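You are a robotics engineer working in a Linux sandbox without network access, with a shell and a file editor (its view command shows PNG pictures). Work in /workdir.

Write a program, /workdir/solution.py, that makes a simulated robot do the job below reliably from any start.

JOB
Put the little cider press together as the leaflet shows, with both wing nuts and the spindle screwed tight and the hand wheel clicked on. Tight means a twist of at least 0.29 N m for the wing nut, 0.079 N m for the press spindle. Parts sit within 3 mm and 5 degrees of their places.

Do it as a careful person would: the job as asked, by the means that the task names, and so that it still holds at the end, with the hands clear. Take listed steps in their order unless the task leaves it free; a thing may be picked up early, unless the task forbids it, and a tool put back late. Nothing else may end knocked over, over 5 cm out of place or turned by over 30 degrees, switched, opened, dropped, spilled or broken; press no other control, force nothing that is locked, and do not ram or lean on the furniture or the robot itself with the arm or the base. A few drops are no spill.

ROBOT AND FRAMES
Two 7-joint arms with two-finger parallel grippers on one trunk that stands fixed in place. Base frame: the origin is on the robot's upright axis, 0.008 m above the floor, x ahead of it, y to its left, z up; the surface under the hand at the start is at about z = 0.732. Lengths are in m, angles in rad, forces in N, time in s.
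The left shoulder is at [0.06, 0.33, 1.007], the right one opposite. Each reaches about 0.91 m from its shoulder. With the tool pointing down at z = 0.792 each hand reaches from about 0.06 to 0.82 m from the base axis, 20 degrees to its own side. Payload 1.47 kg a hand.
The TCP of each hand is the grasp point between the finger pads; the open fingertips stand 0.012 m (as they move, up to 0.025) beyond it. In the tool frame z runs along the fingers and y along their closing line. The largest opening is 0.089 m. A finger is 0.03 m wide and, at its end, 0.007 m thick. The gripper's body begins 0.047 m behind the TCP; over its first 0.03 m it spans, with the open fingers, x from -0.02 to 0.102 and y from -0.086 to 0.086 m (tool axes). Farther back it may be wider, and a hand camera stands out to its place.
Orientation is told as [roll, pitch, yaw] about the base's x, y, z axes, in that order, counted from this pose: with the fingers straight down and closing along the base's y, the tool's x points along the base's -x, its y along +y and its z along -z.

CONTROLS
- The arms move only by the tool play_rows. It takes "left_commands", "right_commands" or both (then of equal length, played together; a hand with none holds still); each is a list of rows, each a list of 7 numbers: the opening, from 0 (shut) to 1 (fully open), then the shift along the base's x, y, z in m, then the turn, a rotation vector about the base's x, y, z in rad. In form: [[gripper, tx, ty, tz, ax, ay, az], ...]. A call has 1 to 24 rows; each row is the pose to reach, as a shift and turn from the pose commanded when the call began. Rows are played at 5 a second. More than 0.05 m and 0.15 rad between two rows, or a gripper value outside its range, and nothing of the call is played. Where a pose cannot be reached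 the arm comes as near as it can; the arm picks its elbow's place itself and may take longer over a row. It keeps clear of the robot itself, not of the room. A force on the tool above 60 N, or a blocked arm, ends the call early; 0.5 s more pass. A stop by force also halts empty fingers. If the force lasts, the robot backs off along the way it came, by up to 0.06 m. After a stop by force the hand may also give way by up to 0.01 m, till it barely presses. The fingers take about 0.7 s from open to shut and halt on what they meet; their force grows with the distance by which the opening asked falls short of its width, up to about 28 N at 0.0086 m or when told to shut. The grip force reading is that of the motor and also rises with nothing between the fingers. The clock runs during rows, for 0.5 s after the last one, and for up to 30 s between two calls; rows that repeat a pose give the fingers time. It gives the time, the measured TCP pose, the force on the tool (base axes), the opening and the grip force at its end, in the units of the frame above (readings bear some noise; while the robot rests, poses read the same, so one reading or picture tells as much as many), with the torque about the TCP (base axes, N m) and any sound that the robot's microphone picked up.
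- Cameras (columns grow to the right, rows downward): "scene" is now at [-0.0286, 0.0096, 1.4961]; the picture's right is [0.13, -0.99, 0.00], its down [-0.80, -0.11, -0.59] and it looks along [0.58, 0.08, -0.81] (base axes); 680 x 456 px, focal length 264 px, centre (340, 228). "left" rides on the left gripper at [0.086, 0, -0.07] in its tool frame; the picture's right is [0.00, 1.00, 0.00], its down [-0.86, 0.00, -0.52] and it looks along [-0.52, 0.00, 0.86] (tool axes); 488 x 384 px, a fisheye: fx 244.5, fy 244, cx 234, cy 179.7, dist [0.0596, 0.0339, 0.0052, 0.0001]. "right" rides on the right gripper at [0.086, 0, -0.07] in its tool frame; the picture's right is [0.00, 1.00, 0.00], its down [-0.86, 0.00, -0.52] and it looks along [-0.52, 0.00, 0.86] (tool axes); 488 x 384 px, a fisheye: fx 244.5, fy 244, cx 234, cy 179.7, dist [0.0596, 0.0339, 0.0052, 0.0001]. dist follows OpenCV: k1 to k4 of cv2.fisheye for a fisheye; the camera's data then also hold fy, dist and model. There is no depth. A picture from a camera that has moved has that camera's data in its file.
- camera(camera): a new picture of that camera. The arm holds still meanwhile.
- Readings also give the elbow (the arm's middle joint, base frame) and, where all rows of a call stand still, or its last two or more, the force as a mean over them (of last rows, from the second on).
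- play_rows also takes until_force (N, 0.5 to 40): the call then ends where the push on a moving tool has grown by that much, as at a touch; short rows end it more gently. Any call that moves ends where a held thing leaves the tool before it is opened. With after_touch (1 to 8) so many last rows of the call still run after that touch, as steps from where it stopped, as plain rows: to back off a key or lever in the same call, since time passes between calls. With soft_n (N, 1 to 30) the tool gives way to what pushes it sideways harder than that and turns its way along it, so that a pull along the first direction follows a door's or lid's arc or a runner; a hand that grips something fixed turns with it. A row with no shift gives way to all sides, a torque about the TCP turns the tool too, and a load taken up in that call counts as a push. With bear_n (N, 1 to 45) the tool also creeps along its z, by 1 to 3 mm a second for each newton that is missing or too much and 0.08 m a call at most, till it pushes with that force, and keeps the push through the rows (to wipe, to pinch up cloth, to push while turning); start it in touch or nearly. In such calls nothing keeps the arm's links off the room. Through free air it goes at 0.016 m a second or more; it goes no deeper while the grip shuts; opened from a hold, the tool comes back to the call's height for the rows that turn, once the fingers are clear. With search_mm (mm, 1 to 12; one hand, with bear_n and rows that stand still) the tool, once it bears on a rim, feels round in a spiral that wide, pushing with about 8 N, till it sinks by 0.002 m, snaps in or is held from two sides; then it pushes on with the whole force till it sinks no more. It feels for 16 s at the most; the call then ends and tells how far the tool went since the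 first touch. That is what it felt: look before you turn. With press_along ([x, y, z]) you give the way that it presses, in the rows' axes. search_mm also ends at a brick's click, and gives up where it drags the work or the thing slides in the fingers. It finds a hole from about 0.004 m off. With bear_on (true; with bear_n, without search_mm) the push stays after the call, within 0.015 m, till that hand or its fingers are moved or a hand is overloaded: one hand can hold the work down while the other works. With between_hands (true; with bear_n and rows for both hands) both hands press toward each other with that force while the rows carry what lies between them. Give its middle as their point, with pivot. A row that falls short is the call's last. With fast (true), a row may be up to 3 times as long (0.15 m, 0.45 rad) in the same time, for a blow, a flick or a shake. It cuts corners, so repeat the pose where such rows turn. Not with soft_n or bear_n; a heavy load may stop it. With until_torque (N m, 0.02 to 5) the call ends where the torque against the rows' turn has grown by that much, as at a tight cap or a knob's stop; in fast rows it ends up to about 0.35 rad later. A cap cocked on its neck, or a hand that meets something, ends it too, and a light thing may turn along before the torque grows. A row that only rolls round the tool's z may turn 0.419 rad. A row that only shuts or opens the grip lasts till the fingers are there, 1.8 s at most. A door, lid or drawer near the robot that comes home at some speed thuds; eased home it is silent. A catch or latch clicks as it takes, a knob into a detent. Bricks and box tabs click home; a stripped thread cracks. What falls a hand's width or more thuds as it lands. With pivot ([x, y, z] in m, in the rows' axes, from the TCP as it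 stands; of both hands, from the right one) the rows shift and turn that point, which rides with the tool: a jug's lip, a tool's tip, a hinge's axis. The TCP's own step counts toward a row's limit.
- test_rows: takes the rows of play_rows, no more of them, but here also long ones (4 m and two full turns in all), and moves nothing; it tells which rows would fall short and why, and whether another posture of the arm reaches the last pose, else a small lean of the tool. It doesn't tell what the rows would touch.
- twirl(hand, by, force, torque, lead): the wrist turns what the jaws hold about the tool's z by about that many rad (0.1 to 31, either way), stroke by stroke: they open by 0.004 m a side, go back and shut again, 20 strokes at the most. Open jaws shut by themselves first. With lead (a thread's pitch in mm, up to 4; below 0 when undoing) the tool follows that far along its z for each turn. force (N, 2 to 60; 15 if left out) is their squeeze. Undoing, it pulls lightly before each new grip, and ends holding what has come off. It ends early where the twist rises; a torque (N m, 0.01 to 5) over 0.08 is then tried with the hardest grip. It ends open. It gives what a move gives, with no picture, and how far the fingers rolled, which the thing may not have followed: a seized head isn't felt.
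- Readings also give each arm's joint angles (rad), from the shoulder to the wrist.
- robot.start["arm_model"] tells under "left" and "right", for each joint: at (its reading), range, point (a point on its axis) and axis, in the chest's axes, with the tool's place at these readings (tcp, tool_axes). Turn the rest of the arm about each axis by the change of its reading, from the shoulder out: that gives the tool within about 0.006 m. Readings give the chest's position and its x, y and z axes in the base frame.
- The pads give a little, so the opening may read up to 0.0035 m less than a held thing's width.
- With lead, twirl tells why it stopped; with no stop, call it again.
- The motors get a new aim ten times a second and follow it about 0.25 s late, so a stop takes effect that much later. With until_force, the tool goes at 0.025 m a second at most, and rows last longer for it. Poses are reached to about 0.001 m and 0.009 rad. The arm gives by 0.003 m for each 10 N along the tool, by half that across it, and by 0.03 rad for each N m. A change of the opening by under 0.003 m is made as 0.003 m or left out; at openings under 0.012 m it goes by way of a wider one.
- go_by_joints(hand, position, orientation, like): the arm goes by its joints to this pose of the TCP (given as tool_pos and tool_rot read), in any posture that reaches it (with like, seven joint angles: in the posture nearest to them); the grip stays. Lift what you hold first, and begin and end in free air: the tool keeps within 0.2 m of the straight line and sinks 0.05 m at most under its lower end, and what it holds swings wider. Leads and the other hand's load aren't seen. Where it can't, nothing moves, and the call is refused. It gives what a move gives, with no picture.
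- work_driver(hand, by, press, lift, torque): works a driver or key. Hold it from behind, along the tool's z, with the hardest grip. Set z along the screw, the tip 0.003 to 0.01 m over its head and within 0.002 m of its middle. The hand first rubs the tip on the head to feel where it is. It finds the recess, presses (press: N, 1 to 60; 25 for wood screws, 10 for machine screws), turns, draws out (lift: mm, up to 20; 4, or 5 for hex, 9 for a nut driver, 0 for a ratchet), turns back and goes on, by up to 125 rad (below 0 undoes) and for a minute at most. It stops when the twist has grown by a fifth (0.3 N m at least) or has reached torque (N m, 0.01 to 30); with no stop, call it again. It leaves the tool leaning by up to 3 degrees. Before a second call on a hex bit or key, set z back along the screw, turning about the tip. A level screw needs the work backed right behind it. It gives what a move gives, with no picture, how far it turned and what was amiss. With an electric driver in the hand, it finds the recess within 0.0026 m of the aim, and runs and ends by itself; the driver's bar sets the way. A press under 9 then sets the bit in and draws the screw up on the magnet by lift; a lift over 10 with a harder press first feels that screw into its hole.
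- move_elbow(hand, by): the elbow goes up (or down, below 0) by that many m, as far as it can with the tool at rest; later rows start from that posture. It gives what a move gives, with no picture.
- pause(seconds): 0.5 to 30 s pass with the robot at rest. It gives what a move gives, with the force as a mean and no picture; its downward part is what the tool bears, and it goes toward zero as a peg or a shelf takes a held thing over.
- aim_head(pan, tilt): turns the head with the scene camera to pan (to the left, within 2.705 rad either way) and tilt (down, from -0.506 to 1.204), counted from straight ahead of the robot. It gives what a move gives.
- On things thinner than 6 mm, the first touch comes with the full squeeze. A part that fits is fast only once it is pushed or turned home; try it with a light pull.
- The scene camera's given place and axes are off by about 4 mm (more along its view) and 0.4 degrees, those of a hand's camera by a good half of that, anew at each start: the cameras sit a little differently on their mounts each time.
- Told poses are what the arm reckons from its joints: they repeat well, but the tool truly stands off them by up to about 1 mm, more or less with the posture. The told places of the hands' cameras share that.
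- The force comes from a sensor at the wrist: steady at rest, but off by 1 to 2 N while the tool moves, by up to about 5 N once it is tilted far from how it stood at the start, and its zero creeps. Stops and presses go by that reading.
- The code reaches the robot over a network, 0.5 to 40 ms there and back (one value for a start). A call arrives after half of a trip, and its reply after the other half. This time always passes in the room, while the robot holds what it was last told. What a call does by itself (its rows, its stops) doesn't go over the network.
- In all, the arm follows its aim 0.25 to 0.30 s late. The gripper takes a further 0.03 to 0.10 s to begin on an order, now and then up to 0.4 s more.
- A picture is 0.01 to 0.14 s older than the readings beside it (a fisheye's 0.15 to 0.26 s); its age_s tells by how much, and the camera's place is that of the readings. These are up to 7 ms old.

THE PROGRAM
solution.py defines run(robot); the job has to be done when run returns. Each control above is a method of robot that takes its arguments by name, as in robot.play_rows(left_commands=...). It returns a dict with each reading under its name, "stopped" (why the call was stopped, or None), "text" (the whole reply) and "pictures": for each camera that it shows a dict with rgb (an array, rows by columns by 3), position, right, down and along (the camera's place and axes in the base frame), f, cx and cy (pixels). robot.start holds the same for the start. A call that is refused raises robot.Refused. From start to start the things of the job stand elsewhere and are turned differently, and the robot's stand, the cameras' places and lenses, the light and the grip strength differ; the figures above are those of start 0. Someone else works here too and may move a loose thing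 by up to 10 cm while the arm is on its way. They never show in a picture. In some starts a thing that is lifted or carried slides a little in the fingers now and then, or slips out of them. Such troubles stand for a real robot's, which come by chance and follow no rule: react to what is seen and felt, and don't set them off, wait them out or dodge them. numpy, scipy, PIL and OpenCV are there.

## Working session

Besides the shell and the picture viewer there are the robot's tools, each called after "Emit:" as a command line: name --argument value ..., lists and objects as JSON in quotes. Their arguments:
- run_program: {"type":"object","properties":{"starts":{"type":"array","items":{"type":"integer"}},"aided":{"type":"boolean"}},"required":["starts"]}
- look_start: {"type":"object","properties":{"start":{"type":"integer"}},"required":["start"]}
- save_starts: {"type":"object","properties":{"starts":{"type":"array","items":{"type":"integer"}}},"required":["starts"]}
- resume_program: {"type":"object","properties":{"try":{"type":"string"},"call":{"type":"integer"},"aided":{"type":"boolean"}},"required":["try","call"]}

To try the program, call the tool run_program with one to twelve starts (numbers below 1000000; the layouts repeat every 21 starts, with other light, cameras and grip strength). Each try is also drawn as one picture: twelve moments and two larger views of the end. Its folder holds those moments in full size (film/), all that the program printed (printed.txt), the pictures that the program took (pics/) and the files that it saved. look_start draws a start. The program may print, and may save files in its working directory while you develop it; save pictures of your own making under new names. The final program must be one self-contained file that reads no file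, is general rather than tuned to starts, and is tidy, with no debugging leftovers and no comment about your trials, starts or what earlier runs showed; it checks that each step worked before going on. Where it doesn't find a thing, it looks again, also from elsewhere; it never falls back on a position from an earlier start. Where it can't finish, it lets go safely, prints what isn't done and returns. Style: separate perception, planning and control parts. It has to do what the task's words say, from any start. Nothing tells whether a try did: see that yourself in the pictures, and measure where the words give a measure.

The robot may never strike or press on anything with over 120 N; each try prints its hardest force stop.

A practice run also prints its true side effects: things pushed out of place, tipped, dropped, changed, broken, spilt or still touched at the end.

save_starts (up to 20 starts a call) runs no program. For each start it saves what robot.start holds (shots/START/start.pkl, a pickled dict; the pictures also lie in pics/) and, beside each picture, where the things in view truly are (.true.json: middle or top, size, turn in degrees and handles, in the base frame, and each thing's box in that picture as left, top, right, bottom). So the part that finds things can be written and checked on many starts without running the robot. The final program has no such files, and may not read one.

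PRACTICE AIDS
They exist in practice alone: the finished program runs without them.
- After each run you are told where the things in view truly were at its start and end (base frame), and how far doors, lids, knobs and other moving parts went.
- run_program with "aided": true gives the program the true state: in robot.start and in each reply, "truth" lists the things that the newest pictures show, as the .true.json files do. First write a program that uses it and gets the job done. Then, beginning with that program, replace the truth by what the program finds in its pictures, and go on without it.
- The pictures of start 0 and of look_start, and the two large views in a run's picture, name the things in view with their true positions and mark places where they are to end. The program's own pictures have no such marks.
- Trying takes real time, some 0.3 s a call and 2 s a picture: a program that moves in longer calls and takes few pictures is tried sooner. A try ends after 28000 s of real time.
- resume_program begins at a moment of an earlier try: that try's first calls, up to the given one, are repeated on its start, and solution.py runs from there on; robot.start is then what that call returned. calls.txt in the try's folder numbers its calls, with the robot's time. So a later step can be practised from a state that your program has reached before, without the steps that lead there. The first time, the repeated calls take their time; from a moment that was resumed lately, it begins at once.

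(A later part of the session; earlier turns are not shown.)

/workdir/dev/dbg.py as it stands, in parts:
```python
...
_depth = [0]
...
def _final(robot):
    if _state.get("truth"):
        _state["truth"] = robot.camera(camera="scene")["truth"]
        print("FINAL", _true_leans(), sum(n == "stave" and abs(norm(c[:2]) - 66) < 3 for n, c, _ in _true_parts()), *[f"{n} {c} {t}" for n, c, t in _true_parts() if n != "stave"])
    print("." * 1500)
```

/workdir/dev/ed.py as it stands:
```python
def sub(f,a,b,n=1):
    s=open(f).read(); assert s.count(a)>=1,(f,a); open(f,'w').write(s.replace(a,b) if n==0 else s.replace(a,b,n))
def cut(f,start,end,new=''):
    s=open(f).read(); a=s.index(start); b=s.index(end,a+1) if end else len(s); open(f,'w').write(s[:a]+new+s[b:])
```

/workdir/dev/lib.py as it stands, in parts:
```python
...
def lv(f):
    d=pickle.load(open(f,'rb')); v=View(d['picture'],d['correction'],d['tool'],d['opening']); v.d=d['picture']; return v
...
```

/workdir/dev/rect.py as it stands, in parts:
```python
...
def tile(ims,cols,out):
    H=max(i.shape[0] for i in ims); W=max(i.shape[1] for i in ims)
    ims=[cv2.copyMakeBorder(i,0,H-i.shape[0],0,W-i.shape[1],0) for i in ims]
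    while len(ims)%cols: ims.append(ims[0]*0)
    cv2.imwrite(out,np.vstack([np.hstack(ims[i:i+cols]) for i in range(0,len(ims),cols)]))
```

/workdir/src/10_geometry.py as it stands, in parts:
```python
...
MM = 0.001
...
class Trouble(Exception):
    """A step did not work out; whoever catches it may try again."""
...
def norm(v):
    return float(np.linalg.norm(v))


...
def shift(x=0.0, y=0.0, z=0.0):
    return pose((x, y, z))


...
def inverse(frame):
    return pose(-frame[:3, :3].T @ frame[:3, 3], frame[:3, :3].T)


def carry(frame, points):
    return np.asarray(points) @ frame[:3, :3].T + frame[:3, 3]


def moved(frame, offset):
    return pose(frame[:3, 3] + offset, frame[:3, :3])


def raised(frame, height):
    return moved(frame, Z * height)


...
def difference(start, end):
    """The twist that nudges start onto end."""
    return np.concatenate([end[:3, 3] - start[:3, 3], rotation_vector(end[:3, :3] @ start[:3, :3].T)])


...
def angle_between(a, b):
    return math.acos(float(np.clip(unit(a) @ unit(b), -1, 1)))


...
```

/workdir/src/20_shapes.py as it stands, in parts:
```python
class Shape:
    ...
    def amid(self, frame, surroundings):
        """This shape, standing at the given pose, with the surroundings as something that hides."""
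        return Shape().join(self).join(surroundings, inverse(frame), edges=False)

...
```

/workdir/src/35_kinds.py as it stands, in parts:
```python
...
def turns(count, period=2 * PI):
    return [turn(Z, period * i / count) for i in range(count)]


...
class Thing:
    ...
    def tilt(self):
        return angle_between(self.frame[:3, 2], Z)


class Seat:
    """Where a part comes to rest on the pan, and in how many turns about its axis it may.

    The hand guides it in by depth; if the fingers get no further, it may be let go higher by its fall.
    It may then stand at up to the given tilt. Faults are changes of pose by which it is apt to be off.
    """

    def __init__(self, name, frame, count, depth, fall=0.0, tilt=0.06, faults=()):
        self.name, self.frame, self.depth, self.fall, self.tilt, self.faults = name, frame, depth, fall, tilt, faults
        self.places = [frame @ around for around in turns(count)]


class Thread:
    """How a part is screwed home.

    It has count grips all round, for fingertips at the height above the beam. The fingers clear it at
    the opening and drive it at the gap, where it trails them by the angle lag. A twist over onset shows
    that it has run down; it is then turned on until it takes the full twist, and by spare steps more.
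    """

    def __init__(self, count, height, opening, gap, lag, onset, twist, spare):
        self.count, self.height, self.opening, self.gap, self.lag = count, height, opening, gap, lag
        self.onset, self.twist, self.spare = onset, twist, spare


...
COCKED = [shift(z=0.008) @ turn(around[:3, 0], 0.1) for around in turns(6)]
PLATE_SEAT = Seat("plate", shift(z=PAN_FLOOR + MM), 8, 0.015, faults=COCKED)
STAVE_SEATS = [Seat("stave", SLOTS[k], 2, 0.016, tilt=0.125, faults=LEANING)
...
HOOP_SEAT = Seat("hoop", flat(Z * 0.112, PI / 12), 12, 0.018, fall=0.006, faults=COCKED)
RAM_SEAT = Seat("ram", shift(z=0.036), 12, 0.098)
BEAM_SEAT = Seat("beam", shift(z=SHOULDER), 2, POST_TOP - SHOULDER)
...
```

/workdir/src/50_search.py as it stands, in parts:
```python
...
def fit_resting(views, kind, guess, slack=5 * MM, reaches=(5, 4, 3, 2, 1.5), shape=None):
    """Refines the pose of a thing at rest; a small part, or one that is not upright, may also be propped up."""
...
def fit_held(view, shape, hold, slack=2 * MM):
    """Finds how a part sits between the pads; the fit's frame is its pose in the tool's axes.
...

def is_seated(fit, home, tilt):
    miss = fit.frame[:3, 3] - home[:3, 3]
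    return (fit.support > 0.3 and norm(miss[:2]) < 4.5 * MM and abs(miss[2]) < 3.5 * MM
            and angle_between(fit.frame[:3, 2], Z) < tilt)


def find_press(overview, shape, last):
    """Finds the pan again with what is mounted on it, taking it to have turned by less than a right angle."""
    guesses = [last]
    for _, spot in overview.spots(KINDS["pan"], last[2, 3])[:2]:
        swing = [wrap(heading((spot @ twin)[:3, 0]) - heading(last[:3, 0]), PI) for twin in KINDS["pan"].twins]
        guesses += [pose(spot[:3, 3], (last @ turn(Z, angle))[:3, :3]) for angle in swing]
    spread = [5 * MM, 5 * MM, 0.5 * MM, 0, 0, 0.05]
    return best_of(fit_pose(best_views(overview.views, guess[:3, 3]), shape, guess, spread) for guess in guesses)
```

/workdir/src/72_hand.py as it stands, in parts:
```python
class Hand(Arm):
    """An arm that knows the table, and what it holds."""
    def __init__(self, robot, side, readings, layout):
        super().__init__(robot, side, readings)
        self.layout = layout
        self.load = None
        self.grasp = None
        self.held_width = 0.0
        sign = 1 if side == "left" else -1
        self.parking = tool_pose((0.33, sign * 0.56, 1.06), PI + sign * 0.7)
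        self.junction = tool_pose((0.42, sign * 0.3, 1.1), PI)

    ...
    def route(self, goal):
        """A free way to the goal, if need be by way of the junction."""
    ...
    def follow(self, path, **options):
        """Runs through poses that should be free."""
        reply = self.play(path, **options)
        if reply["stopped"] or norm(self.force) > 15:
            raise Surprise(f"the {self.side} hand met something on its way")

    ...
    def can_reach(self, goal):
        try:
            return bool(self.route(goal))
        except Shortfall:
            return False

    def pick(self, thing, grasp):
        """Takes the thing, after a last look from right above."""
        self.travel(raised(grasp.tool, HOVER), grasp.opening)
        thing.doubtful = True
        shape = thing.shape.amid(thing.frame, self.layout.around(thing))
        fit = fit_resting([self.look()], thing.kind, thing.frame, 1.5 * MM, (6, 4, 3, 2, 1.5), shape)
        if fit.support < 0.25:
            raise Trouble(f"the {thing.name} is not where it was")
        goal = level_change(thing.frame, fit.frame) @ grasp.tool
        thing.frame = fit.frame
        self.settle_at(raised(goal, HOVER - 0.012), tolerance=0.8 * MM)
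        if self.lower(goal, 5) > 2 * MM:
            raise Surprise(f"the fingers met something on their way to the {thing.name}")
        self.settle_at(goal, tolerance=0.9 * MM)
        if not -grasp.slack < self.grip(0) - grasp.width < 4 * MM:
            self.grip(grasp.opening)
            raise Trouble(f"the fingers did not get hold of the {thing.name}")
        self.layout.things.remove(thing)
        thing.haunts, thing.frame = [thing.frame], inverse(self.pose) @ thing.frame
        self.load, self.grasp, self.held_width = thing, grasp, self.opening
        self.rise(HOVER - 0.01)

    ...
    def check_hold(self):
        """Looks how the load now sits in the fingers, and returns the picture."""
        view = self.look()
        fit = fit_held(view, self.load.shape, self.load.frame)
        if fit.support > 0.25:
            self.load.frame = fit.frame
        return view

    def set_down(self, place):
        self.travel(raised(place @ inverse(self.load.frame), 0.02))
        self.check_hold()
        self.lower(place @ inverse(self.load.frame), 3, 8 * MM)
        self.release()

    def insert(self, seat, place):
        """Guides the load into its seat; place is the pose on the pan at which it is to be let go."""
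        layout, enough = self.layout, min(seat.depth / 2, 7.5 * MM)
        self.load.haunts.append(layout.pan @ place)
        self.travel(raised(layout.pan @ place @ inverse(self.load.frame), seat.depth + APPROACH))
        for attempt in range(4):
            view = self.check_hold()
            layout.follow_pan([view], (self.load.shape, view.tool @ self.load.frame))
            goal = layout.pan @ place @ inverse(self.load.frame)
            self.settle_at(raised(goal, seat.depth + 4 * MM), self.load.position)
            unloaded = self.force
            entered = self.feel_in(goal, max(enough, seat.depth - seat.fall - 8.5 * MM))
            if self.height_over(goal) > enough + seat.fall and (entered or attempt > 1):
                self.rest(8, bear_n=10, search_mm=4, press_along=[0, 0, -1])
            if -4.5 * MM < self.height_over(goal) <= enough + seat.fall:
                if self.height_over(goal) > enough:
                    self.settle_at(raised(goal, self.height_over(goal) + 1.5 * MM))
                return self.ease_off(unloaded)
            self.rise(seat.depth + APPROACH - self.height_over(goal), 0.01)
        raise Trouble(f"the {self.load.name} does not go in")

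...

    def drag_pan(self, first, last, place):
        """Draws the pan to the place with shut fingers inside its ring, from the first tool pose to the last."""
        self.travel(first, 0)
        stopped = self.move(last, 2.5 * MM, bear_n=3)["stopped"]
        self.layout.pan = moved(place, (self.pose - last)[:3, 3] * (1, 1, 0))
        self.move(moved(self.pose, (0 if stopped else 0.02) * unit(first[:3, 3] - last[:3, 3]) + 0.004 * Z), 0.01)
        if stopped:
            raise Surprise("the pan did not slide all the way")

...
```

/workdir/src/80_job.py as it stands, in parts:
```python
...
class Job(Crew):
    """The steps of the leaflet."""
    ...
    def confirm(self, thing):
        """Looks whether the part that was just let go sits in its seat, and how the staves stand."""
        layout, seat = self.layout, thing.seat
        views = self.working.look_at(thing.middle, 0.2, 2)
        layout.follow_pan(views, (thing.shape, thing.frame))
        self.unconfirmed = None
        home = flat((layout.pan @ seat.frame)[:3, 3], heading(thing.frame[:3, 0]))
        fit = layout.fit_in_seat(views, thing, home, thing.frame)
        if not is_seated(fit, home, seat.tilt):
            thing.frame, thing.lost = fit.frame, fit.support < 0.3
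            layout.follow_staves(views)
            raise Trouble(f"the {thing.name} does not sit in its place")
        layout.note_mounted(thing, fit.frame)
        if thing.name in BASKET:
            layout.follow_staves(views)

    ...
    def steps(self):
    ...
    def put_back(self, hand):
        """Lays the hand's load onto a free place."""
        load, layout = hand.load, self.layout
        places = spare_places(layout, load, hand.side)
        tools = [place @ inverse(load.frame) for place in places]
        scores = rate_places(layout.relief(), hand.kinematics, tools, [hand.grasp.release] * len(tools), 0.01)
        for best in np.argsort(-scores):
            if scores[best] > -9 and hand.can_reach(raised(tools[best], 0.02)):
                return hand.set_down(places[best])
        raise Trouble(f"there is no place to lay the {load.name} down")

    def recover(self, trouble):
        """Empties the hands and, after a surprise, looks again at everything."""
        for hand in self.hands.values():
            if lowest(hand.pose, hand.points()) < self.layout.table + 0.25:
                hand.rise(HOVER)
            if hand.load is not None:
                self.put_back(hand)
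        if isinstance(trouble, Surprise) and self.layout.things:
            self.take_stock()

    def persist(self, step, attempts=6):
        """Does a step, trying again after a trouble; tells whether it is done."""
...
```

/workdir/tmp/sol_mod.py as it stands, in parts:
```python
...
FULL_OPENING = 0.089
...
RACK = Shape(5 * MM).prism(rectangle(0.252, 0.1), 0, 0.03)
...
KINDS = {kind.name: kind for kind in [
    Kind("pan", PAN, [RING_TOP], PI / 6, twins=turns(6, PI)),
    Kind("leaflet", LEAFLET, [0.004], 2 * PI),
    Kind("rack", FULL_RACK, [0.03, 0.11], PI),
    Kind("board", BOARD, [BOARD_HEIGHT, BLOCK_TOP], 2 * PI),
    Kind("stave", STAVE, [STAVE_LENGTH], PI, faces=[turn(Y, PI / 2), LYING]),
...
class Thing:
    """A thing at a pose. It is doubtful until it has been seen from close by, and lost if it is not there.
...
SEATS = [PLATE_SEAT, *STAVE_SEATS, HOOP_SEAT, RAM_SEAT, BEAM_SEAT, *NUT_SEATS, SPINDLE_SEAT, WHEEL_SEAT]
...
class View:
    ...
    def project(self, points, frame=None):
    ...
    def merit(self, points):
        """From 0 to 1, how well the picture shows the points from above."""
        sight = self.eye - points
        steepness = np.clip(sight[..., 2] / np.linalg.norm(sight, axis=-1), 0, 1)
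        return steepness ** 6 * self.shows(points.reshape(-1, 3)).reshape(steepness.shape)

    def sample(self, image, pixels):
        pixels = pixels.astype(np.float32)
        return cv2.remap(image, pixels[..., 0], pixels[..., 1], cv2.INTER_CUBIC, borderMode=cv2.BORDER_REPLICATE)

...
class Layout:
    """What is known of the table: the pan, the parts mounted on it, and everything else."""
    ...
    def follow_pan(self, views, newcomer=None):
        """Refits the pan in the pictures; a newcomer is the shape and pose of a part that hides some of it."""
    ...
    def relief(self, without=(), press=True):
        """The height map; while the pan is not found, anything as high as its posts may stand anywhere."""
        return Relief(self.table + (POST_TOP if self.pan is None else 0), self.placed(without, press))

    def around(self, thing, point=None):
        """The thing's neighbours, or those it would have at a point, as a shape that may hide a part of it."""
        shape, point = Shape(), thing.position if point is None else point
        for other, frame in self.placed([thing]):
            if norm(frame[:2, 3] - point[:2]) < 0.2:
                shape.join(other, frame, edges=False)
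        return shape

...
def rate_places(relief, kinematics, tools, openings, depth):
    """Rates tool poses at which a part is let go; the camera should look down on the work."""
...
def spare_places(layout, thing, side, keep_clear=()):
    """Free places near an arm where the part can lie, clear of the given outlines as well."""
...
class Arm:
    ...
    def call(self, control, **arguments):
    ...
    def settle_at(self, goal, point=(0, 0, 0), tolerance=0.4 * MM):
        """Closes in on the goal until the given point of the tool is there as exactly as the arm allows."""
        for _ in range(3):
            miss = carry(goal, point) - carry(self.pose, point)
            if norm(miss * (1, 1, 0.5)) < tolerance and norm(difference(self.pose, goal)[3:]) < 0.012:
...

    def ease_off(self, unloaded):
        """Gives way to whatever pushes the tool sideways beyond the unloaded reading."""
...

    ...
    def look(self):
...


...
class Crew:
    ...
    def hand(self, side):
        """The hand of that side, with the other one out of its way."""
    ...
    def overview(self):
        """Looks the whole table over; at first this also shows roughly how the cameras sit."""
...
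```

```bash
cd /workdir && cat > tmp/e.py <<'E'
import sys; sys.path.insert(0,'dev')
from ed import *
cut('src/35_kinds.py','    It may then stand at up to','class Thread','''    It may then stand at up to the given tilt. Faults are changes of pose by which it is apt to be off.
    A roomy seat does not centre the part by itself.
    """

    def __init__(self, name, frame, count, depth, fall=0.0, tilt=0.06, faults=(), roomy=False):
        self.name, self.frame, self.depth, self.fall = name, frame, depth, fall
        self.tilt, self.faults, self.roomy = tilt, faults, roomy
        self.places = [frame @ around for around in turns(count)]


''')
sub('src/35_kinds.py','8, 0.015, faults=COCKED)','8, 0.015, faults=COCKED, roomy=True)')
sub('src/35_kinds.py','12, 0.098)','12, 0.098, roomy=True)')
cut('src/50_search.py','def is_seated(','def find_press','''def is_seated(fit, home, seat):
    miss = fit.frame[:3, 3] - home[:3, 3]
    return (fit.support > 0.3 and norm(miss[:2]) < (2.2 if seat.roomy else 4.5) * MM and abs(miss[2]) < 3.5 * MM
            and angle_between(fit.frame[:3, 2], Z) < seat.tilt)


''')
sub('src/80_job.py','is_seated(fit, home, seat.tilt)','is_seated(fit, home, seat)')
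sub('src/72_hand.py','''                return self.ease_off(unloaded)
''','''                return self.centre(place) if seat.roomy else self.ease_off(unloaded)
''')
sub('src/72_hand.py','''    def drag_pan(''','''    def centre(self, place):
        """Looks how far the load, down in its seat, is off its place on the pan, and shifts it there."""
        layout, load = self.layout, self.load
        for _ in range(3):
            view = self.look()
            layout.follow_pan([view], (load.shape, view.tool @ load.frame))
            home = layout.pan @ place
            shape = load.shape.amid(home, layout.around(load, home[:3, 3]))
            fit = fit_resting([view], load.kind, home, 2 * MM, shape=shape)
            goal = moved(self.pose, (home - fit.frame)[:3, 3] * (1, 1, 0))
            if fit.support < 0.3 or norm(goal - self.pose) < 0.7 * MM:
                break
            self.settle_at(raised(goal, 2 * MM), load.position)
            self.settle_at(goal, load.position)

    def drag_pan(''')
sub('src/72_hand.py','''        thing.haunts, thing.frame = [thing.frame], inverse(self.pose) @ thing.frame
        self.load, self.grasp, self.held_width = thing, grasp, self.opening
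''','''        self.first_hold = shift(y=-(inverse(self.pose) @ goal)[1, 3]) @ inverse(self.pose) @ thing.frame
        thing.haunts, thing.frame = [thing.frame], self.first_hold
        self.load, self.grasp, self.held_width = thing, grasp, self.opening
''')
sub('src/72_hand.py','fit_held(view, self.load.shape, self.load.frame)','fit_held(view, self.load.shape, self.first_hold)')
sub('src/72_hand.py','''        self.held_width = 0.0
''','''        self.first_hold = None
        self.held_width = 0.0
''')
cut('src/80_job.py','''        """Lays the hand's load onto a free place."""''','    def recover','''        """Lays the hand's load onto a free place or, if it gets to none, back where it was taken."""
        load, layout = hand.load, self.layout
        places = spare_places(layout, load, hand.side) + load.haunts[:1]
        tools = [place @ inverse(load.frame) for place in places]
        scores = rate_places(layout.relief(), hand.kinematics, tools, [hand.grasp.release] * len(tools), 0.01)
        for best in np.argsort(-scores[:-1]):
            if scores[best] > -9 and hand.can_reach(raised(tools[best], 0.02)):
                return hand.set_down(places[best])
        return hand.set_down(places[-1])

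''')
E
python3 tmp/e.py && cat > tmp/x.py <<'E'
import random as _random
_rng = _random.Random()
_travel = Hand.travel
_plan = {"drop": None}
def _drop_travel(self, goal, opening=None):
    if self.load is not None and _plan["drop"] is not None:
        share, _plan["drop"] = _plan["drop"], None
        path = self.route(goal); way = np.array([norm((p - goal)[:2, 3]) for p in path]); k = max(1, int(np.argmax(way <= (1 - share) * way[0])))
        if k > 6: self.follow(path[:k - 5] + [path[k - 6]]); path = path[k - 5:]; k = 5
        ref = self.pose; wide = min(1, (self.held_width + 0.01) / FULL_OPENING)
        rows = [[0 if i < k - 1 else wide, *map(float, difference(ref, p))] for i, p in enumerate(path[:k + 1])]
        r = self.call("play_rows", **{f"{self.side}_commands": rows}); self.asked = wide * FULL_OPENING
        thing, self.load = self.load, None
        thing.frame, thing.lost = self.pose @ thing.frame, True
        self.layout.things.append(thing); print("   DROP %.2f at" % share, thing.position * 1000)
        raise Trouble(f"the {thing.name} has slipped out of the fingers")
    return _travel(self, goal, opening)
Hand.travel = _drop_travel
_find = Layout.find
def _dbg_find(self, overview, thing):
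    _depth[0] += 1
    try: F = _find(self, overview, thing)
    finally: _depth[0] -= 1
    tags = [v.tag for v in overview.views]
    _pk.dump((tags, overview.corner, thing.name, thing.haunts, [self.table, self.pan, [(t.name, t.frame) for t in self.mounted], [(t.name, t.frame) for t in self.things if t is not thing and not t.lost]]), open("finds.pk", "ab"))
    print("   find", tags[0], *["%.2f %s tilt %.0f;" % (f.support, (carry(f.frame, thing.shape.middle) * 1000).round(), np.degrees(angle_between(f.frame[:3, 2], Z))) for f in F[:2]])
    return F
Layout.find = _dbg_find
def run(robot):
    _rng.seed(int(abs(robot.start["right_tool_pos"][0]) * 1e4 + robot.start["pictures"]["scene"]["rgb"].sum()))
    job = Job(robot); steps = list(job.steps()); n = 0
    chosen = _rng.sample(range(12), 4)
    for label, step in steps:
        if label == "mounting the stave":
            if n in chosen: _plan["drop"] = _rng.uniform(0.05, 1)
            n += 1
        if label == "mounting the beam": break
        if not job.persist(step, 4): print("FAILED", label); break
    job.persist(job.withdraw); _final(robot)
E
python3 dev/build.py dev/dbg.py tmp/x.py; cp tmp/x.py tmp/x_drop.py
```

```text
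(no output)
```

Emit:
run_program --starts '[35,37,40,42,43,45]' --aided true

```text
start 35: the program ran to its end; ended at 877 s after 425 calls; force stops 0; side effects: none; picture: runs/034_start35/film.png
truly, at the start (base frame, m): press pan middle [0.64, 0.038, 0.839], turned -83.0 degrees; oak stave middle [0.634, 0.447, 0.793], turned -68.0 degrees; oak stave middle [0.685, 0.468, 0.793], turned -68.0 degrees; oak stave middle [0.649, 0.408, 0.793], turned -68.0 degrees; oak stave middle [0.701, 0.429, 0.793], turned -68.0 degrees; oak stave middle [0.665, 0.369, 0.793], turned -68.0 degrees; oak stave middle [0.717, 0.39, 0.793], turned -68.0 degrees; oak stave middle [0.681, 0.33, 0.793], turned -68.0 degrees; oak stave middle [0.733, 0.351, 0.793], turned -68.0 degrees; oak stave middle [0.696, 0.291, 0.793], turned -68.0 degrees; oak stave middle [0.748, 0.312, 0.793], turned -68.0 degrees; oak stave middle [0.712, 0.252, 0.793], turned -68.0 degrees; oak stave middle [0.764, 0.273, 0.793], turned -68.0 degrees; drain plate middle [0.361, 0.414, 0.743], turned 94.0 degrees; basket hoop middle [0.493, 0.27, 0.744], turned 105.0 degrees; press ram middle [0.781, -0.159, 0.792], turned -4.0 degrees
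truly, at the end (base frame, m): press pan middle [0.493, 0.015, 0.839], turned -85.0 degrees; oak stave middle [0.483, 0.078, 0.813], turned -70.0 degrees; oak stave middle [0.548, 0.066, 0.813], turned -130.0 degrees; oak stave middle [0.517, 0.08, 0.813], turned -100.0 degrees; oak stave middle [0.441, 0.166, 0.746], turned -85.0 degrees; oak stave middle [0.493, -0.05, 0.813], turned -100.0 degrees; oak stave middle [0.717, 0.39, 0.793], turned -68.0 degrees; oak stave middle [0.527, -0.046, 0.813], turned 110.0 degrees; oak stave middle [0.733, 0.351, 0.793], turned -68.0 degrees; oak stave middle [0.454, 0.058, 0.813], turned -40.0 degrees; oak stave middle [0.748, 0.312, 0.793], turned -68.0 degrees; oak stave middle [0.712, 0.252, 0.793], turned -68.0 degrees; oak stave middle [0.764, 0.273, 0.793], turned -68.0 degrees; drain plate middle [0.505, 0.017, 0.773], turned 54.0 degrees; basket hoop middle [0.48, 0.36, 0.744], turned 105.0 degrees; press ram middle [0.781, -0.159, 0.792], turned -4.0 degrees
[ 0.3 -0.3] F [ 0.3 -0.7 -0.1]
   fit_resting stave v0398l sup 0.63 n 111 at [404.7 173.4 747.8] d [0.1 0.1 0.4] [-0.8  0.3 -0.3]
   #400 lower 5N left 0.2 dxy [0.9 0.1] F [0.5 0.1 0.1]
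   #401 shut 0.0 F [ 0.5 -0.1  0. ] tilt 43
Trouble: the fingers did not get hold of the stave.
== #403 mounting the stave t=834 real=686
   fit_closely stave v0406l v0408l sup 0.36 n 222 at [407.6 173.1 750.1] d [ 2.9 -0.3  2.3] [-0.3  3.9  3.5]
   fit_resting stave v0412l sup 0.22 n 95 at [407.6 173.6 750. ] d [-0.1  0.5 -0.1] [-0.4 -0.1  0.4]
Trouble: the stave is not where it was.
== #413 mounting the stave t=852 real=698
   fit_closely stave v0416l v0418l sup 0.32 n 229 at [415.8 173.4 743.2] d [ 8.2  0.2 -6.8] [-1.8 -5.4  0.2]
   fit_resting stave v0422l sup 0.24 n 132 at [415.9 173.  743.2] d [ 0.1 -0.3 -0. ] [ 0.1 -0.   1.1]
Trouble: the stave is not where it was.
FAILED mounting the stave
FINAL [(7, 65.6, 180)] 6 plate [-0.9  0.6 40. ] 0 hoop [-344.8    5.6   11. ] 0 ram [198.4 260.2  59. ] 0
............................................................................................................................................................................................................................................................................................................................................................................................................................................................................................................................................................................................................................................................................................................................................................................................................................................................................................................................................................................................................................................................................................................................................................................................................................................................................................................................................................................................................................................................................................................................................................

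start 37: the program ran to its end; ended at 659 s after 311 calls; force stops 0; side effects: none; picture: runs/034_start37/film.png
truly, at the start (base frame, m): press pan middle [0.568, 0.155, 0.848], turned -88.0 degrees; oak stave middle [0.663, 0.545, 0.802], turned -81.0 degrees; oak stave middle [0.718, 0.553, 0.802], turned -81.0 degrees; oak stave middle [0.669, 0.503, 0.802], turned -81.0 degrees; oak stave middle [0.725, 0.512, 0.802], turned -81.0 degrees; oak stave middle [0.676, 0.462, 0.802], turned -81.0 degrees; oak stave middle [0.731, 0.471, 0.802], turned -81.0 degrees; oak stave middle [0.683, 0.42, 0.802], turned -81.0 degrees; oak stave middle [0.738, 0.429, 0.802], turned -81.0 degrees; oak stave middle [0.689, 0.379, 0.802], turned -81.0 degrees; oak stave middle [0.745, 0.388, 0.802], turned -81.0 degrees; oak stave middle [0.696, 0.337, 0.802], turned -81.0 degrees; oak stave middle [0.751, 0.346, 0.802], turned -81.0 degrees; drain plate middle [0.539, 0.604, 0.752], turned -154.0 degrees; basket hoop middle [0.471, 0.426, 0.752], turned 101.0 degrees; press ram middle [0.625, -0.041, 0.801], turned -88.0 degrees
truly, at the end (base frame, m): press pan middle [0.437, 0.081, 0.848], turned -88.0 degrees; oak stave middle [0.663, 0.545, 0.802], turned -81.0 degrees; oak stave middle [0.718, 0.553, 0.802], turned -81.0 degrees; oak stave middle [0.468, 0.018, 0.822], turned 107.0 degrees; oak stave middle [0.725, 0.512, 0.802], turned -81.0 degrees; oak stave middle [0.468, 0.148, 0.823], turned -103.0 degrees; oak stave middle [0.731, 0.471, 0.802], turned -81.0 degrees; oak stave middle [0.425, 0.141, 0.823], turned -73.0 degrees; oak stave middle [0.738, 0.429, 0.802], turned -81.0 degrees; oak stave middle [0.433, 0.016, 0.822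], turned -103.0 degrees; oak stave middle [0.745, 0.388, 0.802], turned -81.0 degrees; oak stave middle [0.443, 0.134, 0.841], turned -167.0 degrees; oak stave middle [0.751, 0.346, 0.802], turned -81.0 degrees; drain plate middle [0.448, 0.082, 0.782], turned 118.0 degrees; basket hoop middle [0.471, 0.426, 0.752], turned 101.0 degrees; press ram middle [0.625, -0.041, 0.801], turned -88.0 degrees
 sup 0.71 n 706 at [470.6 425.6 741.4] d [ 0.2 -0.1  0.3] [0. 0. 0.]
   fit_resting ram v0298r v0302r v0296r sup 0.62 n 781 at [624.7 -41.8 741.2] d [-0.7  0.5  0.6] [0. 0. 0.]
   fit_resting beam v0302r v0294r v0298r sup 0.55 n 691 at [ 467.8 -175.6  741.1] d [-0.7  0.9  0.3] [ 0.  0. -0.]
   fit_resting wheel v0298r v0296r v0302r sup 0.58 n 621 at [ 804.7 -146.8  741.7] d [-0.9  0.8  1.2] [ 1.6 -1.   0. ]
   fit_resting spindle v0298r v0296r v0307l sup 0.44 n 514 at [759.1  -8.7 758.1] d [-0.1  0.4  1.3] [-0.4 -0.3 -0.5]
   fit_resting nut v0296r v0294r v0302r sup 0.66 n 440 at [ 612.1 -322.2  751.3] d [-0.5  1.1 -0.4] [ 2.1 -0.5 -0.2]
   fit_resting nut v0296r v0298r v0294r sup 0.65 n 350 at [ 682.5 -296.1  751.6] d [-0.7  0.5  0.9] [ 0.6  0.6 -1.1]
== #309 mounting the stave t=653 real=637
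Trouble: the stave cannot be taken.
FAILED mounting the stave
FINAL [(5, 69.4, 9), (6, 64.1, 7), (6, 52.9, 7)] 3 plate [-0.6 -0.5 40. ] 0 hoop [-343.6   34.5   10. ] 0 ram [128.5 172.1  59. ] 0
............................................................................................................................................................................................................................................................................................................................................................................................................................................................................................................................................................................................................................................................................................................................................................................................................................................................................................................................................................................................................................................................................................................................................................................................................................................................................................................................................................................................................................................................................................................................................................

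start 40: the program ran to its end; ended at 413 s after 198 calls; force stops 0; side effects: none; picture: runs/034_start40/film.png
truly, at the start (base frame, m): press pan middle [0.611, 0.021, 0.845], turned -90.0 degrees; oak stave middle [0.712, 0.437, 0.799], turned -95.0 degrees; oak stave middle [0.768, 0.432, 0.799], turned -95.0 degrees; oak stave middle [0.709, 0.396, 0.799], turned -95.0 degrees; oak stave middle [0.764, 0.39, 0.799], turned -95.0 degrees; oak stave middle [0.705, 0.354, 0.799], turned -95.0 degrees; oak stave middle [0.76, 0.349, 0.799], turned -95.0 degrees; oak stave middle [0.701, 0.312, 0.799], turned -95.0 degrees; oak stave middle [0.756, 0.307, 0.799], turned -95.0 degrees; oak stave middle [0.697, 0.27, 0.799], turned -95.0 degrees; oak stave middle [0.753, 0.265, 0.799], turned -95.0 degrees; oak stave middle [0.693, 0.228, 0.799], turned -95.0 degrees; oak stave middle [0.749, 0.223, 0.799], turned -95.0 degrees; drain plate middle [0.463, 0.441, 0.749], turned -169.0 degrees; basket hoop middle [0.478, 0.25, 0.75], turned -86.0 degrees; press ram middle [0.604, -0.195, 0.798], turned -94.0 degrees
truly, at the end (base frame, m): press pan middle [0.519, 0.023, 0.845], turned -90.0 degrees; oak stave middle [0.712, 0.437, 0.799], turned -95.0 degrees; oak stave middle [0.768, 0.432, 0.799], turned -95.0 degrees; oak stave middle [0.709, 0.396, 0.799], turned -95.0 degrees; oak stave middle [0.764, 0.39, 0.799], turned -95.0 degrees; oak stave middle [0.705, 0.354, 0.799], turned -95.0 degrees; oak stave middle [0.76, 0.349, 0.799], turned -95.0 degrees; oak stave middle [0.701, 0.312, 0.799], turned -95.0 degrees; oak stave middle [0.756, 0.307, 0.799], turned -95.0 degrees; oak stave middle [0.513, 0.086, 0.819], turned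 -75.0 degrees; oak stave middle [0.752, 0.265, 0.799], turned -95.0 degrees; oak stave middle [0.688, 0.123, 0.752], turned -102.0 degrees; oak stave middle [0.749, 0.223, 0.799], turned -95.0 degrees; drain plate middle [0.53, 0.024, 0.78], turned 15.0 degrees; basket hoop middle [0.478, 0.25, 0.75], turned -86.0 degrees; press ram middle [0.604, -0.195, 0.798], turned -94.0 degrees
0.1] tilt 8
Trouble: the fingers did not get hold of the stave.
== #170 mounting the stave t=364 real=335
   fit_closely stave v0173l v0175l sup 0.32 n 241 at [489.5  66.1 784.4] d [ 3.4  1.7 -0.9] [ -2.   -1.  -12.1]
   fit_resting stave v0177l sup 0.47 n 127 at [488.9  66.5 784.4] d [-0.5  0.5 -0. ] [-0.5 -0.8 -0.9]
   #179 lower 5N left 0.0 dxy [0.1 0.6] F [ 0.3 -0.4  0.2]
   #180 shut 0.0 F [ 0.3 -0.5  0. ] tilt 1
Trouble: the fingers did not get hold of the stave.
== #182 mounting the stave t=384 real=347
   fit_closely stave v0185l v0187l sup 0.32 n 235 at [490.   67.3 785.3] d [1.  0.8 1. ] [ 0.1 -0.4 -1.8]
   fit_resting stave v0189l sup 0.46 n 122 at [488.8  68.1 785.3] d [-1.1  0.7 -0. ] [-0.   0.1 -2.1]
   #192 lower 5N left -0.0 dxy [-0.4 -0.3] F [ 0.2 -0.5  0. ]
   #193 shut 0.0 F [ 0.1 -0.6  0. ] tilt 1
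Trouble: the fingers did not get hold of the stave.
FAILED mounting the stave
FINAL [] 1 plate [-1.  -0.5 41. ] 0 hoop [-227.   -52.5   11. ] 0 ram [218.   73.5  59. ] 0
............................................................................................................................................................................................................................................................................................................................................................................................................................................................................................................................................................................................................................................................................................................................................................................................................................................................................................................................................................................................................................................................................................................................................................................................................................................................................................................................................................................................................................................................................................................................................................

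start 42: the program ran to its end; ended at 838 s after 465 calls; force stops 0; side effects: none; picture: runs/034_start42/film.png
truly, at the start (base frame, m): press pan middle [0.57, 0.1, 0.838], turned -85.0 degrees; oak stave middle [0.651, 0.557, 0.792], turned -95.0 degrees; oak stave middle [0.707, 0.552, 0.792], turned -95.0 degrees; oak stave middle [0.647, 0.515, 0.792], turned -95.0 degrees; oak stave middle [0.703, 0.51, 0.792], turned -95.0 degrees; oak stave middle [0.644, 0.473, 0.792], turned -95.0 degrees; oak stave middle [0.699, 0.468, 0.792], turned -95.0 degrees; oak stave middle [0.64, 0.432, 0.792], turned -95.0 degrees; oak stave middle [0.696, 0.426, 0.792], turned -95.0 degrees; oak stave middle [0.636, 0.39, 0.792], turned -95.0 degrees; oak stave middle [0.692, 0.385, 0.792], turned -95.0 degrees; oak stave middle [0.632, 0.348, 0.792], turned -95.0 degrees; oak stave middle [0.688, 0.343, 0.792], turned -95.0 degrees; drain plate middle [0.441, 0.566, 0.742], turned 25.0 degrees; basket hoop middle [0.328, 0.343, 0.742], turned 34.0 degrees; press ram middle [0.634, -0.101, 0.791], turned -87.0 degrees
truly, at the end (base frame, m): press pan middle [0.508, 0.063, 0.838], turned -85.0 degrees; oak stave middle [0.651, 0.557, 0.792], turned -95.0 degrees; oak stave middle [0.707, 0.552, 0.792], turned -95.0 degrees; oak stave middle [0.647, 0.515, 0.792], turned -95.0 degrees; oak stave middle [0.703, 0.51, 0.792], turned -95.0 degrees; oak stave middle [0.542, 0.002, 0.812], turned -70.0 degrees; oak stave middle [0.7, 0.468, 0.792], turned -95.0 degrees; oak stave middle [0.508, -0.001, 0.812], turned -100.0 degrees; oak stave middle [0.696, 0.426, 0.792], turned -95.0 degrees; oak stave middle [0.531, 0.129, 0.812], turned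 -99.0 degrees; oak stave middle [0.692, 0.385, 0.792], turned -95.0 degrees; oak stave middle [0.496, 0.126, 0.812], turned -70.0 degrees; oak stave middle [0.688, 0.343, 0.792], turned -95.0 degrees; drain plate middle [0.516, 0.064, 0.772], turned 165.0 degrees; basket hoop middle [0.328, 0.343, 0.742], turned 34.0 degrees; press ram middle [0.634, -0.101, 0.791], turned -87.0 degrees
 0.4]
   #435 lower 5N left 19.6 dxy [ 0.7 -0.8] F [-0.4 -0.1  0.8]
   fit_held  v0437l sup 0.38 n 80 at [ -1.    0.4 103. ] d [-0.5  0.3  0. ] [-0.1 -0.4  0.2]
   fit_press  v0437l sup 0.53 n 871 at [518.9  64.5 731.8] d [0.1 0.3 0.3] [0.  0.  0.2]
   #439 lower 5N left 19.6 dxy [ 0.7 -0. ] F [-0.4 -0.2  1.1]
   #443 lower 5N left 20.2 dxy [ 0.8 -0.3] F [-0.2  0.   0.7]
   #447 lower 5N left 20.3 dxy [0.9 0.4] F [-0.3 -0.1  0.5]
   #450 lower 5N left 20.5 dxy [ 1.  -0.2] F [-0.3 -0.1  1. ]
   #454 lower 5N left 20.7 dxy [ 1.1 -0.5] F [-0.5 -0.1  0.8]
   #458 lower 5N left 21.0 dxy [0.1 0.1] F [-0.3 -0.4  1. ]
   #460 lower 5N left 20.9 dxy [0.5 0.1] F [-0.6 -0.4  0.7]
   #461 l ! stopped in row 8 (left hand): the held thing left the tool; the commanded pose is now the measured one
   #461 search z 886.5
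Trouble: the stave has slipped out of the fingers.
FAILED mounting the stave
FINAL [(0, 66.0, 180)] 4 plate [-0.3 -3.4 40. ] 0 hoop [-294.6 -166.4   10. ] 0 ram [174.4  99.7  59. ] 0
............................................................................................................................................................................................................................................................................................................................................................................................................................................................................................................................................................................................................................................................................................................................................................................................................................................................................................................................................................................................................................................................................................................................................................................................................................................................................................................................................................................................................................................................................................................................................................

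start 43: the program ran to its end; ended at 502 s after 230 calls; force stops 0; side effects: none; picture: runs/034_start43/film.png
truly, at the start (base frame, m): press pan middle [0.608, 0.007, 0.842], turned -87.0 degrees; oak stave middle [0.661, 0.412, 0.796], turned -82.0 degrees; oak stave middle [0.716, 0.42, 0.796], turned -82.0 degrees; oak stave middle [0.667, 0.371, 0.796], turned -82.0 degrees; oak stave middle [0.722, 0.379, 0.796], turned -82.0 degrees; oak stave middle [0.673, 0.329, 0.796], turned -82.0 degrees; oak stave middle [0.728, 0.337, 0.796], turned -82.0 degrees; oak stave middle [0.679, 0.288, 0.796], turned -82.0 degrees; oak stave middle [0.734, 0.296, 0.796], turned -82.0 degrees; oak stave middle [0.685, 0.246, 0.796], turned -82.0 degrees; oak stave middle [0.74, 0.254, 0.796], turned -82.0 degrees; oak stave middle [0.691, 0.204, 0.796], turned -82.0 degrees; oak stave middle [0.746, 0.212, 0.796], turned -82.0 degrees; drain plate middle [0.493, 0.432, 0.746], turned 124.0 degrees; basket hoop middle [0.541, 0.261, 0.746], turned -85.0 degrees; press ram middle [0.635, -0.191, 0.795], turned -93.0 degrees
truly, at the end (base frame, m): press pan middle [0.495, 0.02, 0.842], turned -86.0 degrees; oak stave middle [0.485, 0.083, 0.816], turned -71.0 degrees; oak stave middle [0.716, 0.42, 0.796], turned -82.0 degrees; oak stave middle [0.519, 0.085, 0.816], turned -101.0 degrees; oak stave middle [0.722, 0.379, 0.796], turned -82.0 degrees; oak stave middle [0.649, 0.266, 0.774], turned -71.0 degrees; oak stave middle [0.728, 0.337, 0.796], turned -82.0 degrees; oak stave middle [0.678, 0.292, 0.796], turned -82.0 degrees; oak stave middle [0.734, 0.296, 0.796], turned -82.0 degrees; oak stave middle [0.684, 0.246, 0.796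], turned -82.0 degrees; oak stave middle [0.74, 0.254, 0.796], turned -82.0 degrees; oak stave middle [0.691, 0.205, 0.796], turned -82.0 degrees; oak stave middle [0.746, 0.212, 0.796], turned -82.0 degrees; drain plate middle [0.506, 0.021, 0.776], turned 83.0 degrees; basket hoop middle [0.481, 0.361, 0.746], turned -40.0 degrees; press ram middle [0.635, -0.191, 0.795], turned -93.0 degrees
[648.3 287.7 775.8] d [-0.9 -0.1 -0.1] [ 0.2 -1.5 -0.2]
   #192 lower 5N left 0.8 dxy [ 0.6 -0.7] F [-0.5 -0.7  2.1]
   #194 shut 0.0 F [-0.5 -0.7  2. ] tilt 85
Trouble: the fingers did not get hold of the stave.
== #196 mounting the stave t=438 real=380
   fit_closely stave v0199l v0201l sup 0.55 n 255 at [649.5 289.4 757.6] d [  1.1   1.7 -18.1] [-0.1  1.4  0.2]
   fit_closely hoop v0203l v0206l sup 0.85 n 482 at [540.9 261.2 736. ] d [ 1.  -0.9 -0.2] [0. 0. 0.]
   fit_resting hoop v0210l sup 0.86 n 234 at [540.3 261.1 736.4] d [-0.6 -0.   0.4] [0. 0. 0.]
   #212 lower 5N left -0.2 dxy [ 0.3 -0.4] F [ 0.1  0.  -0.1]
   #213 shut 14.9 F [ 0.4  0.  -0.1] tilt 0
   fit_held  v0218l sup 0.65 n 145 at [ -1.  -68.7  32.4] d [-1.1 -0.4 -0.6] [ 0.5 -0.3 -0.1]
   #219 lower 3N left 0.7 dxy [0.6 0. ] F [ 0.2  0.1 -0.4]
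Trouble: the stave cannot be taken.
FAILED mounting the stave
   #228 elbow l -0.27
FINAL [] 2 plate [-0.2 -0.5 40. ] 0 hoop [-341.1   -1.7   10. ] 0 ram [220.3 113.4  59. ] 0
............................................................................................................................................................................................................................................................................................................................................................................................................................................................................................................................................................................................................................................................................................................................................................................................................................................................................................................................................................................................................................................................................................................................................................................................................................................................................................................................................................................................................................................................................................................................................................

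start 45: the program ran to its end; ended at 463 s after 205 calls; force stops 0; side effects: none; picture: runs/034_start45/film.png
truly, at the start (base frame, m): press pan middle [0.631, -0.021, 0.851], turned -85.0 degrees; oak stave middle [0.661, 0.362, 0.805], turned -83.0 degrees; oak stave middle [0.716, 0.369, 0.805], turned -83.0 degrees; oak stave middle [0.666, 0.32, 0.805], turned -83.0 degrees; oak stave middle [0.721, 0.327, 0.805], turned -83.0 degrees; oak stave middle [0.671, 0.278, 0.805], turned -83.0 degrees; oak stave middle [0.727, 0.285, 0.805], turned -83.0 degrees; oak stave middle [0.676, 0.237, 0.805], turned -83.0 degrees; oak stave middle [0.732, 0.244, 0.805], turned -83.0 degrees; oak stave middle [0.682, 0.195, 0.805], turned -83.0 degrees; oak stave middle [0.737, 0.202, 0.805], turned -83.0 degrees; oak stave middle [0.687, 0.153, 0.805], turned -83.0 degrees; oak stave middle [0.743, 0.16, 0.805], turned -83.0 degrees; drain plate middle [0.502, 0.4, 0.755], turned 27.0 degrees; basket hoop middle [0.536, 0.203, 0.755], turned -90.0 degrees; press ram middle [0.728, -0.227, 0.804], turned -91.0 degrees
truly, at the end (base frame, m): press pan middle [0.499, -0.01, 0.851], turned -86.0 degrees; oak stave middle [0.604, 0.121, 0.75], turned -127.0 degrees; oak stave middle [0.716, 0.369, 0.805], turned -83.0 degrees; oak stave middle [0.666, 0.32, 0.805], turned -83.0 degrees; oak stave middle [0.721, 0.327, 0.805], turned -83.0 degrees; oak stave middle [0.671, 0.278, 0.805], turned -83.0 degrees; oak stave middle [0.727, 0.285, 0.805], turned -83.0 degrees; oak stave middle [0.677, 0.237, 0.805], turned -83.0 degrees; oak stave middle [0.732, 0.244, 0.805], turned -83.0 degrees; oak stave middle [0.682, 0.195, 0.805],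 turned -83.0 degrees; oak stave middle [0.737, 0.202, 0.805], turned -83.0 degrees; oak stave middle [0.687, 0.153, 0.805], turned -83.0 degrees; oak stave middle [0.743, 0.16, 0.805], turned -83.0 degrees; drain plate middle [0.511, -0.009, 0.785], turned 77.0 degrees; basket hoop middle [0.536, 0.203, 0.755], turned -90.0 degrees; press ram middle [0.728, -0.227, 0.804], turned -91.0 degrees

   fit_resting hoop v0203l v0194r v0197l sup 0.73 n 801 at [536.4 202.4 745.7] d [-0.2 -0.7 -0.2] [0. 0. 0.]
   fit_resting ram v0188r v0190r v0186r sup 0.72 n 751 at [ 727.8 -228.   746.4] d [ 0.3 -1.1  0.6] [0. 0. 0.]
   fit_resting beam v0186r v0188r v0194r sup 0.70 n 695 at [ 528.4 -262.2  747.3] d [ 0.3 -1.1  1.1] [ 0.   0.  -0.1]
   fit_resting wheel v0188r v0190r sup 0.78 n 500 at [ 911.2 -316.   746.6] d [-0.3 -1.3  1.4] [0.3 0.4 0. ]
   fit_resting spindle v0188r v0186r v0190r sup 0.50 n 507 at [ 671.5 -450.4  762.2] d [-0.2 -1.3  0.8] [-0.3  0.1 -0.1]
   fit_resting nut v0186r v0188r v0194r sup 0.61 n 425 at [ 567.3 -413.6  754.7] d [ 0.  -0.8  0.8] [ 1.  -0.2 -0.7]
   fit_resting nut v0188r v0186r v0194r sup 0.54 n 423 at [ 613.3 -363.2  756.5] d [ 0.7 -1.5  1.1] [-3.6 -4.3  3.1]
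== #203 mounting the stave t=458 real=495
Trouble: the stave cannot be taken.
FAILED mounting the stave
FINAL [] 0 plate [-0.2  0.5 40. ] 0 hoop [-209.9   40.3   10. ] 0 ram [232.4 201.8  59. ] 0
............................................................................................................................................................................................................................................................................................................................................................................................................................................................................................................................................................................................................................................................................................................................................................................................................................................................................................................................................................................................................................................................................................................................................................................................................................................................................................................................................................................................................................................................................................................................................................
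```

```bash
cd /workdir && sed -i 's/print("." \* 1500)/print("." * 2250)/' dev/dbg.py && cat > tmp/t16.py <<'E'
import sys; sys.path.insert(0,'/workdir/tmp'); sys.path.insert(0,'/workdir/dev')
from v import *
def recs(path):
    if not os.path.exists(path): return []
    f=open(path,'rb'); out=[]
    while True:
        try: out.append(pickle.load(f))
        except EOFError: return out
def case(run,rec):
    tags,corner,name,haunts,(table,pan,mounted,things)=rec; L=Layout(); L.table,L.pan=table,pan
    mk=lambda n,f: Thing(KINDS[n],f,RACK if n=='rack' else None)
    L.mounted=[mk(*t) for t in mounted]; L.things=[mk(*t) for t in things]
    for p in L.mounted: p.seat = min((s for s in SEATS if s.name == p.name), key=lambda s: norm(s.frame[:3, 3] - p.position))
    t=mk(name,shift(*(corner+.18),.9)); t.lost=True; t.haunts=haunts; L.things.append(t)
    vs=[lv(f'/workdir/runs/{run}/{n}.pkl') for n in tags]
    known=[x.middle for x in L.things if x is not t]+[carry(pan,x.middle) for x in L.mounted]
    T=[x for n in tags for x in pickle.load(open(f'/workdir/runs/{run}/{n}.pkl','rb'))['truth'] if name in x['name']]
    T=max(T,key=lambda x:min(norm(x['centre']-k) for k in known)) if T else None
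    return L,t,vs,corner,T
if __name__=='__main__':
  ims=[]
  for run in sys.argv[1:]:
    run=run.split('/')[-1]; txt=open(f'/workdir/runs/{run}/printed.txt').read().split('\n')
    for rec in recs(f'/workdir/runs/{run}/finds.pk'):
        L,t,vs,c,T=case(run,rec)
        print(run,[l for l in txt if 'find '+rec[0][0] in l][0].strip()[5:],'| from',((c+.18)*1000).round(),'true',(np.array(T['centre'])*1000).round(),T['tilt'])
        v=max(vs,key=lambda v:v.merit(np.array([T['centre']]))[0]); u=v.project(T['centre']).astype(int); im=cv2.getRectSubPix((255*(v.d['rgb'][...,::-1]/255.)**.65).astype(np.uint8),(170,170),tuple(map(float,u))); ims.append(cv2.resize(im,None,fx=1.5,fy=1.5))
  tile(ims,5,'/workdir/tmp/a.png')
E
python3 tmp/t16.py runs/034_*
```

```text
034_start35 v0233l 0.59 [439.  99. 799.] tilt 138; 0.56 [550. 184. 751.] tilt 91; | from [583. 190.] true [548. 182. 746.] 90
034_start35 v0301l 0.58 [605. 205. 740.] tilt 90; 0.48 [632. 366. 765.] tilt 90; | from [600. 223.] true [605. 205. 738.] 90
034_start35 v0366l 0.63 [455. 174. 746.] tilt 89; 0.35 [468. 176. 757.] tilt 112; | from [541. 121.] true [455. 175. 746.] 90
034_start37 v0216l 0.30 [339.  36. 788.] tilt 97; 0.28 [333.  82. 800.] tilt 122; | from [415. 138.] true [443. 134. 841.] 7
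034_start37 v0244r 0.71 [790. 317. 777.] tilt 108; 0.63 [ 229. -273.  761.] tilt 94; | from [ 360. -440.] true [443. 134. 841.] 7
034_start40 v0152l 0.59 [489.  63. 837.] tilt 5; 0.50 [728. 244. 845.] tilt 95; | from [572. 113.] true [688. 123. 752.] 90
034_start42 v0195l 0.62 [549.  75. 779.] tilt 83; 0.50 [428.  81. 810.] tilt 32; | from [569. 133.] true [549.  74. 779.] 97
034_start43 v0152l 0.60 [799.  72. 771.] tilt 90; 0.46 [646. 346. 777.] tilt 90; | from [611. 205.] true [654. 268. 781.] 41
034_start45 v0117l 0.50 [668. 361. 805.] tilt 0; 0.17 [490.  51. 825.] tilt 0; | from [520. 110.] true [604. 121. 750.] 90
034_start45 v0131r 0.66 [730. 258. 862.] tilt 81; 0.57 [725. 292. 860.] tilt 95; | from [ 360. -440.] true [604. 121. 750.] 90
034_start45 v0169l 0.62 [743. 288. 787.] tilt 91; 0.55 [638. 250. 748.] tilt 97; | from [719. 345.] true [604. 121. 750.] 90
```

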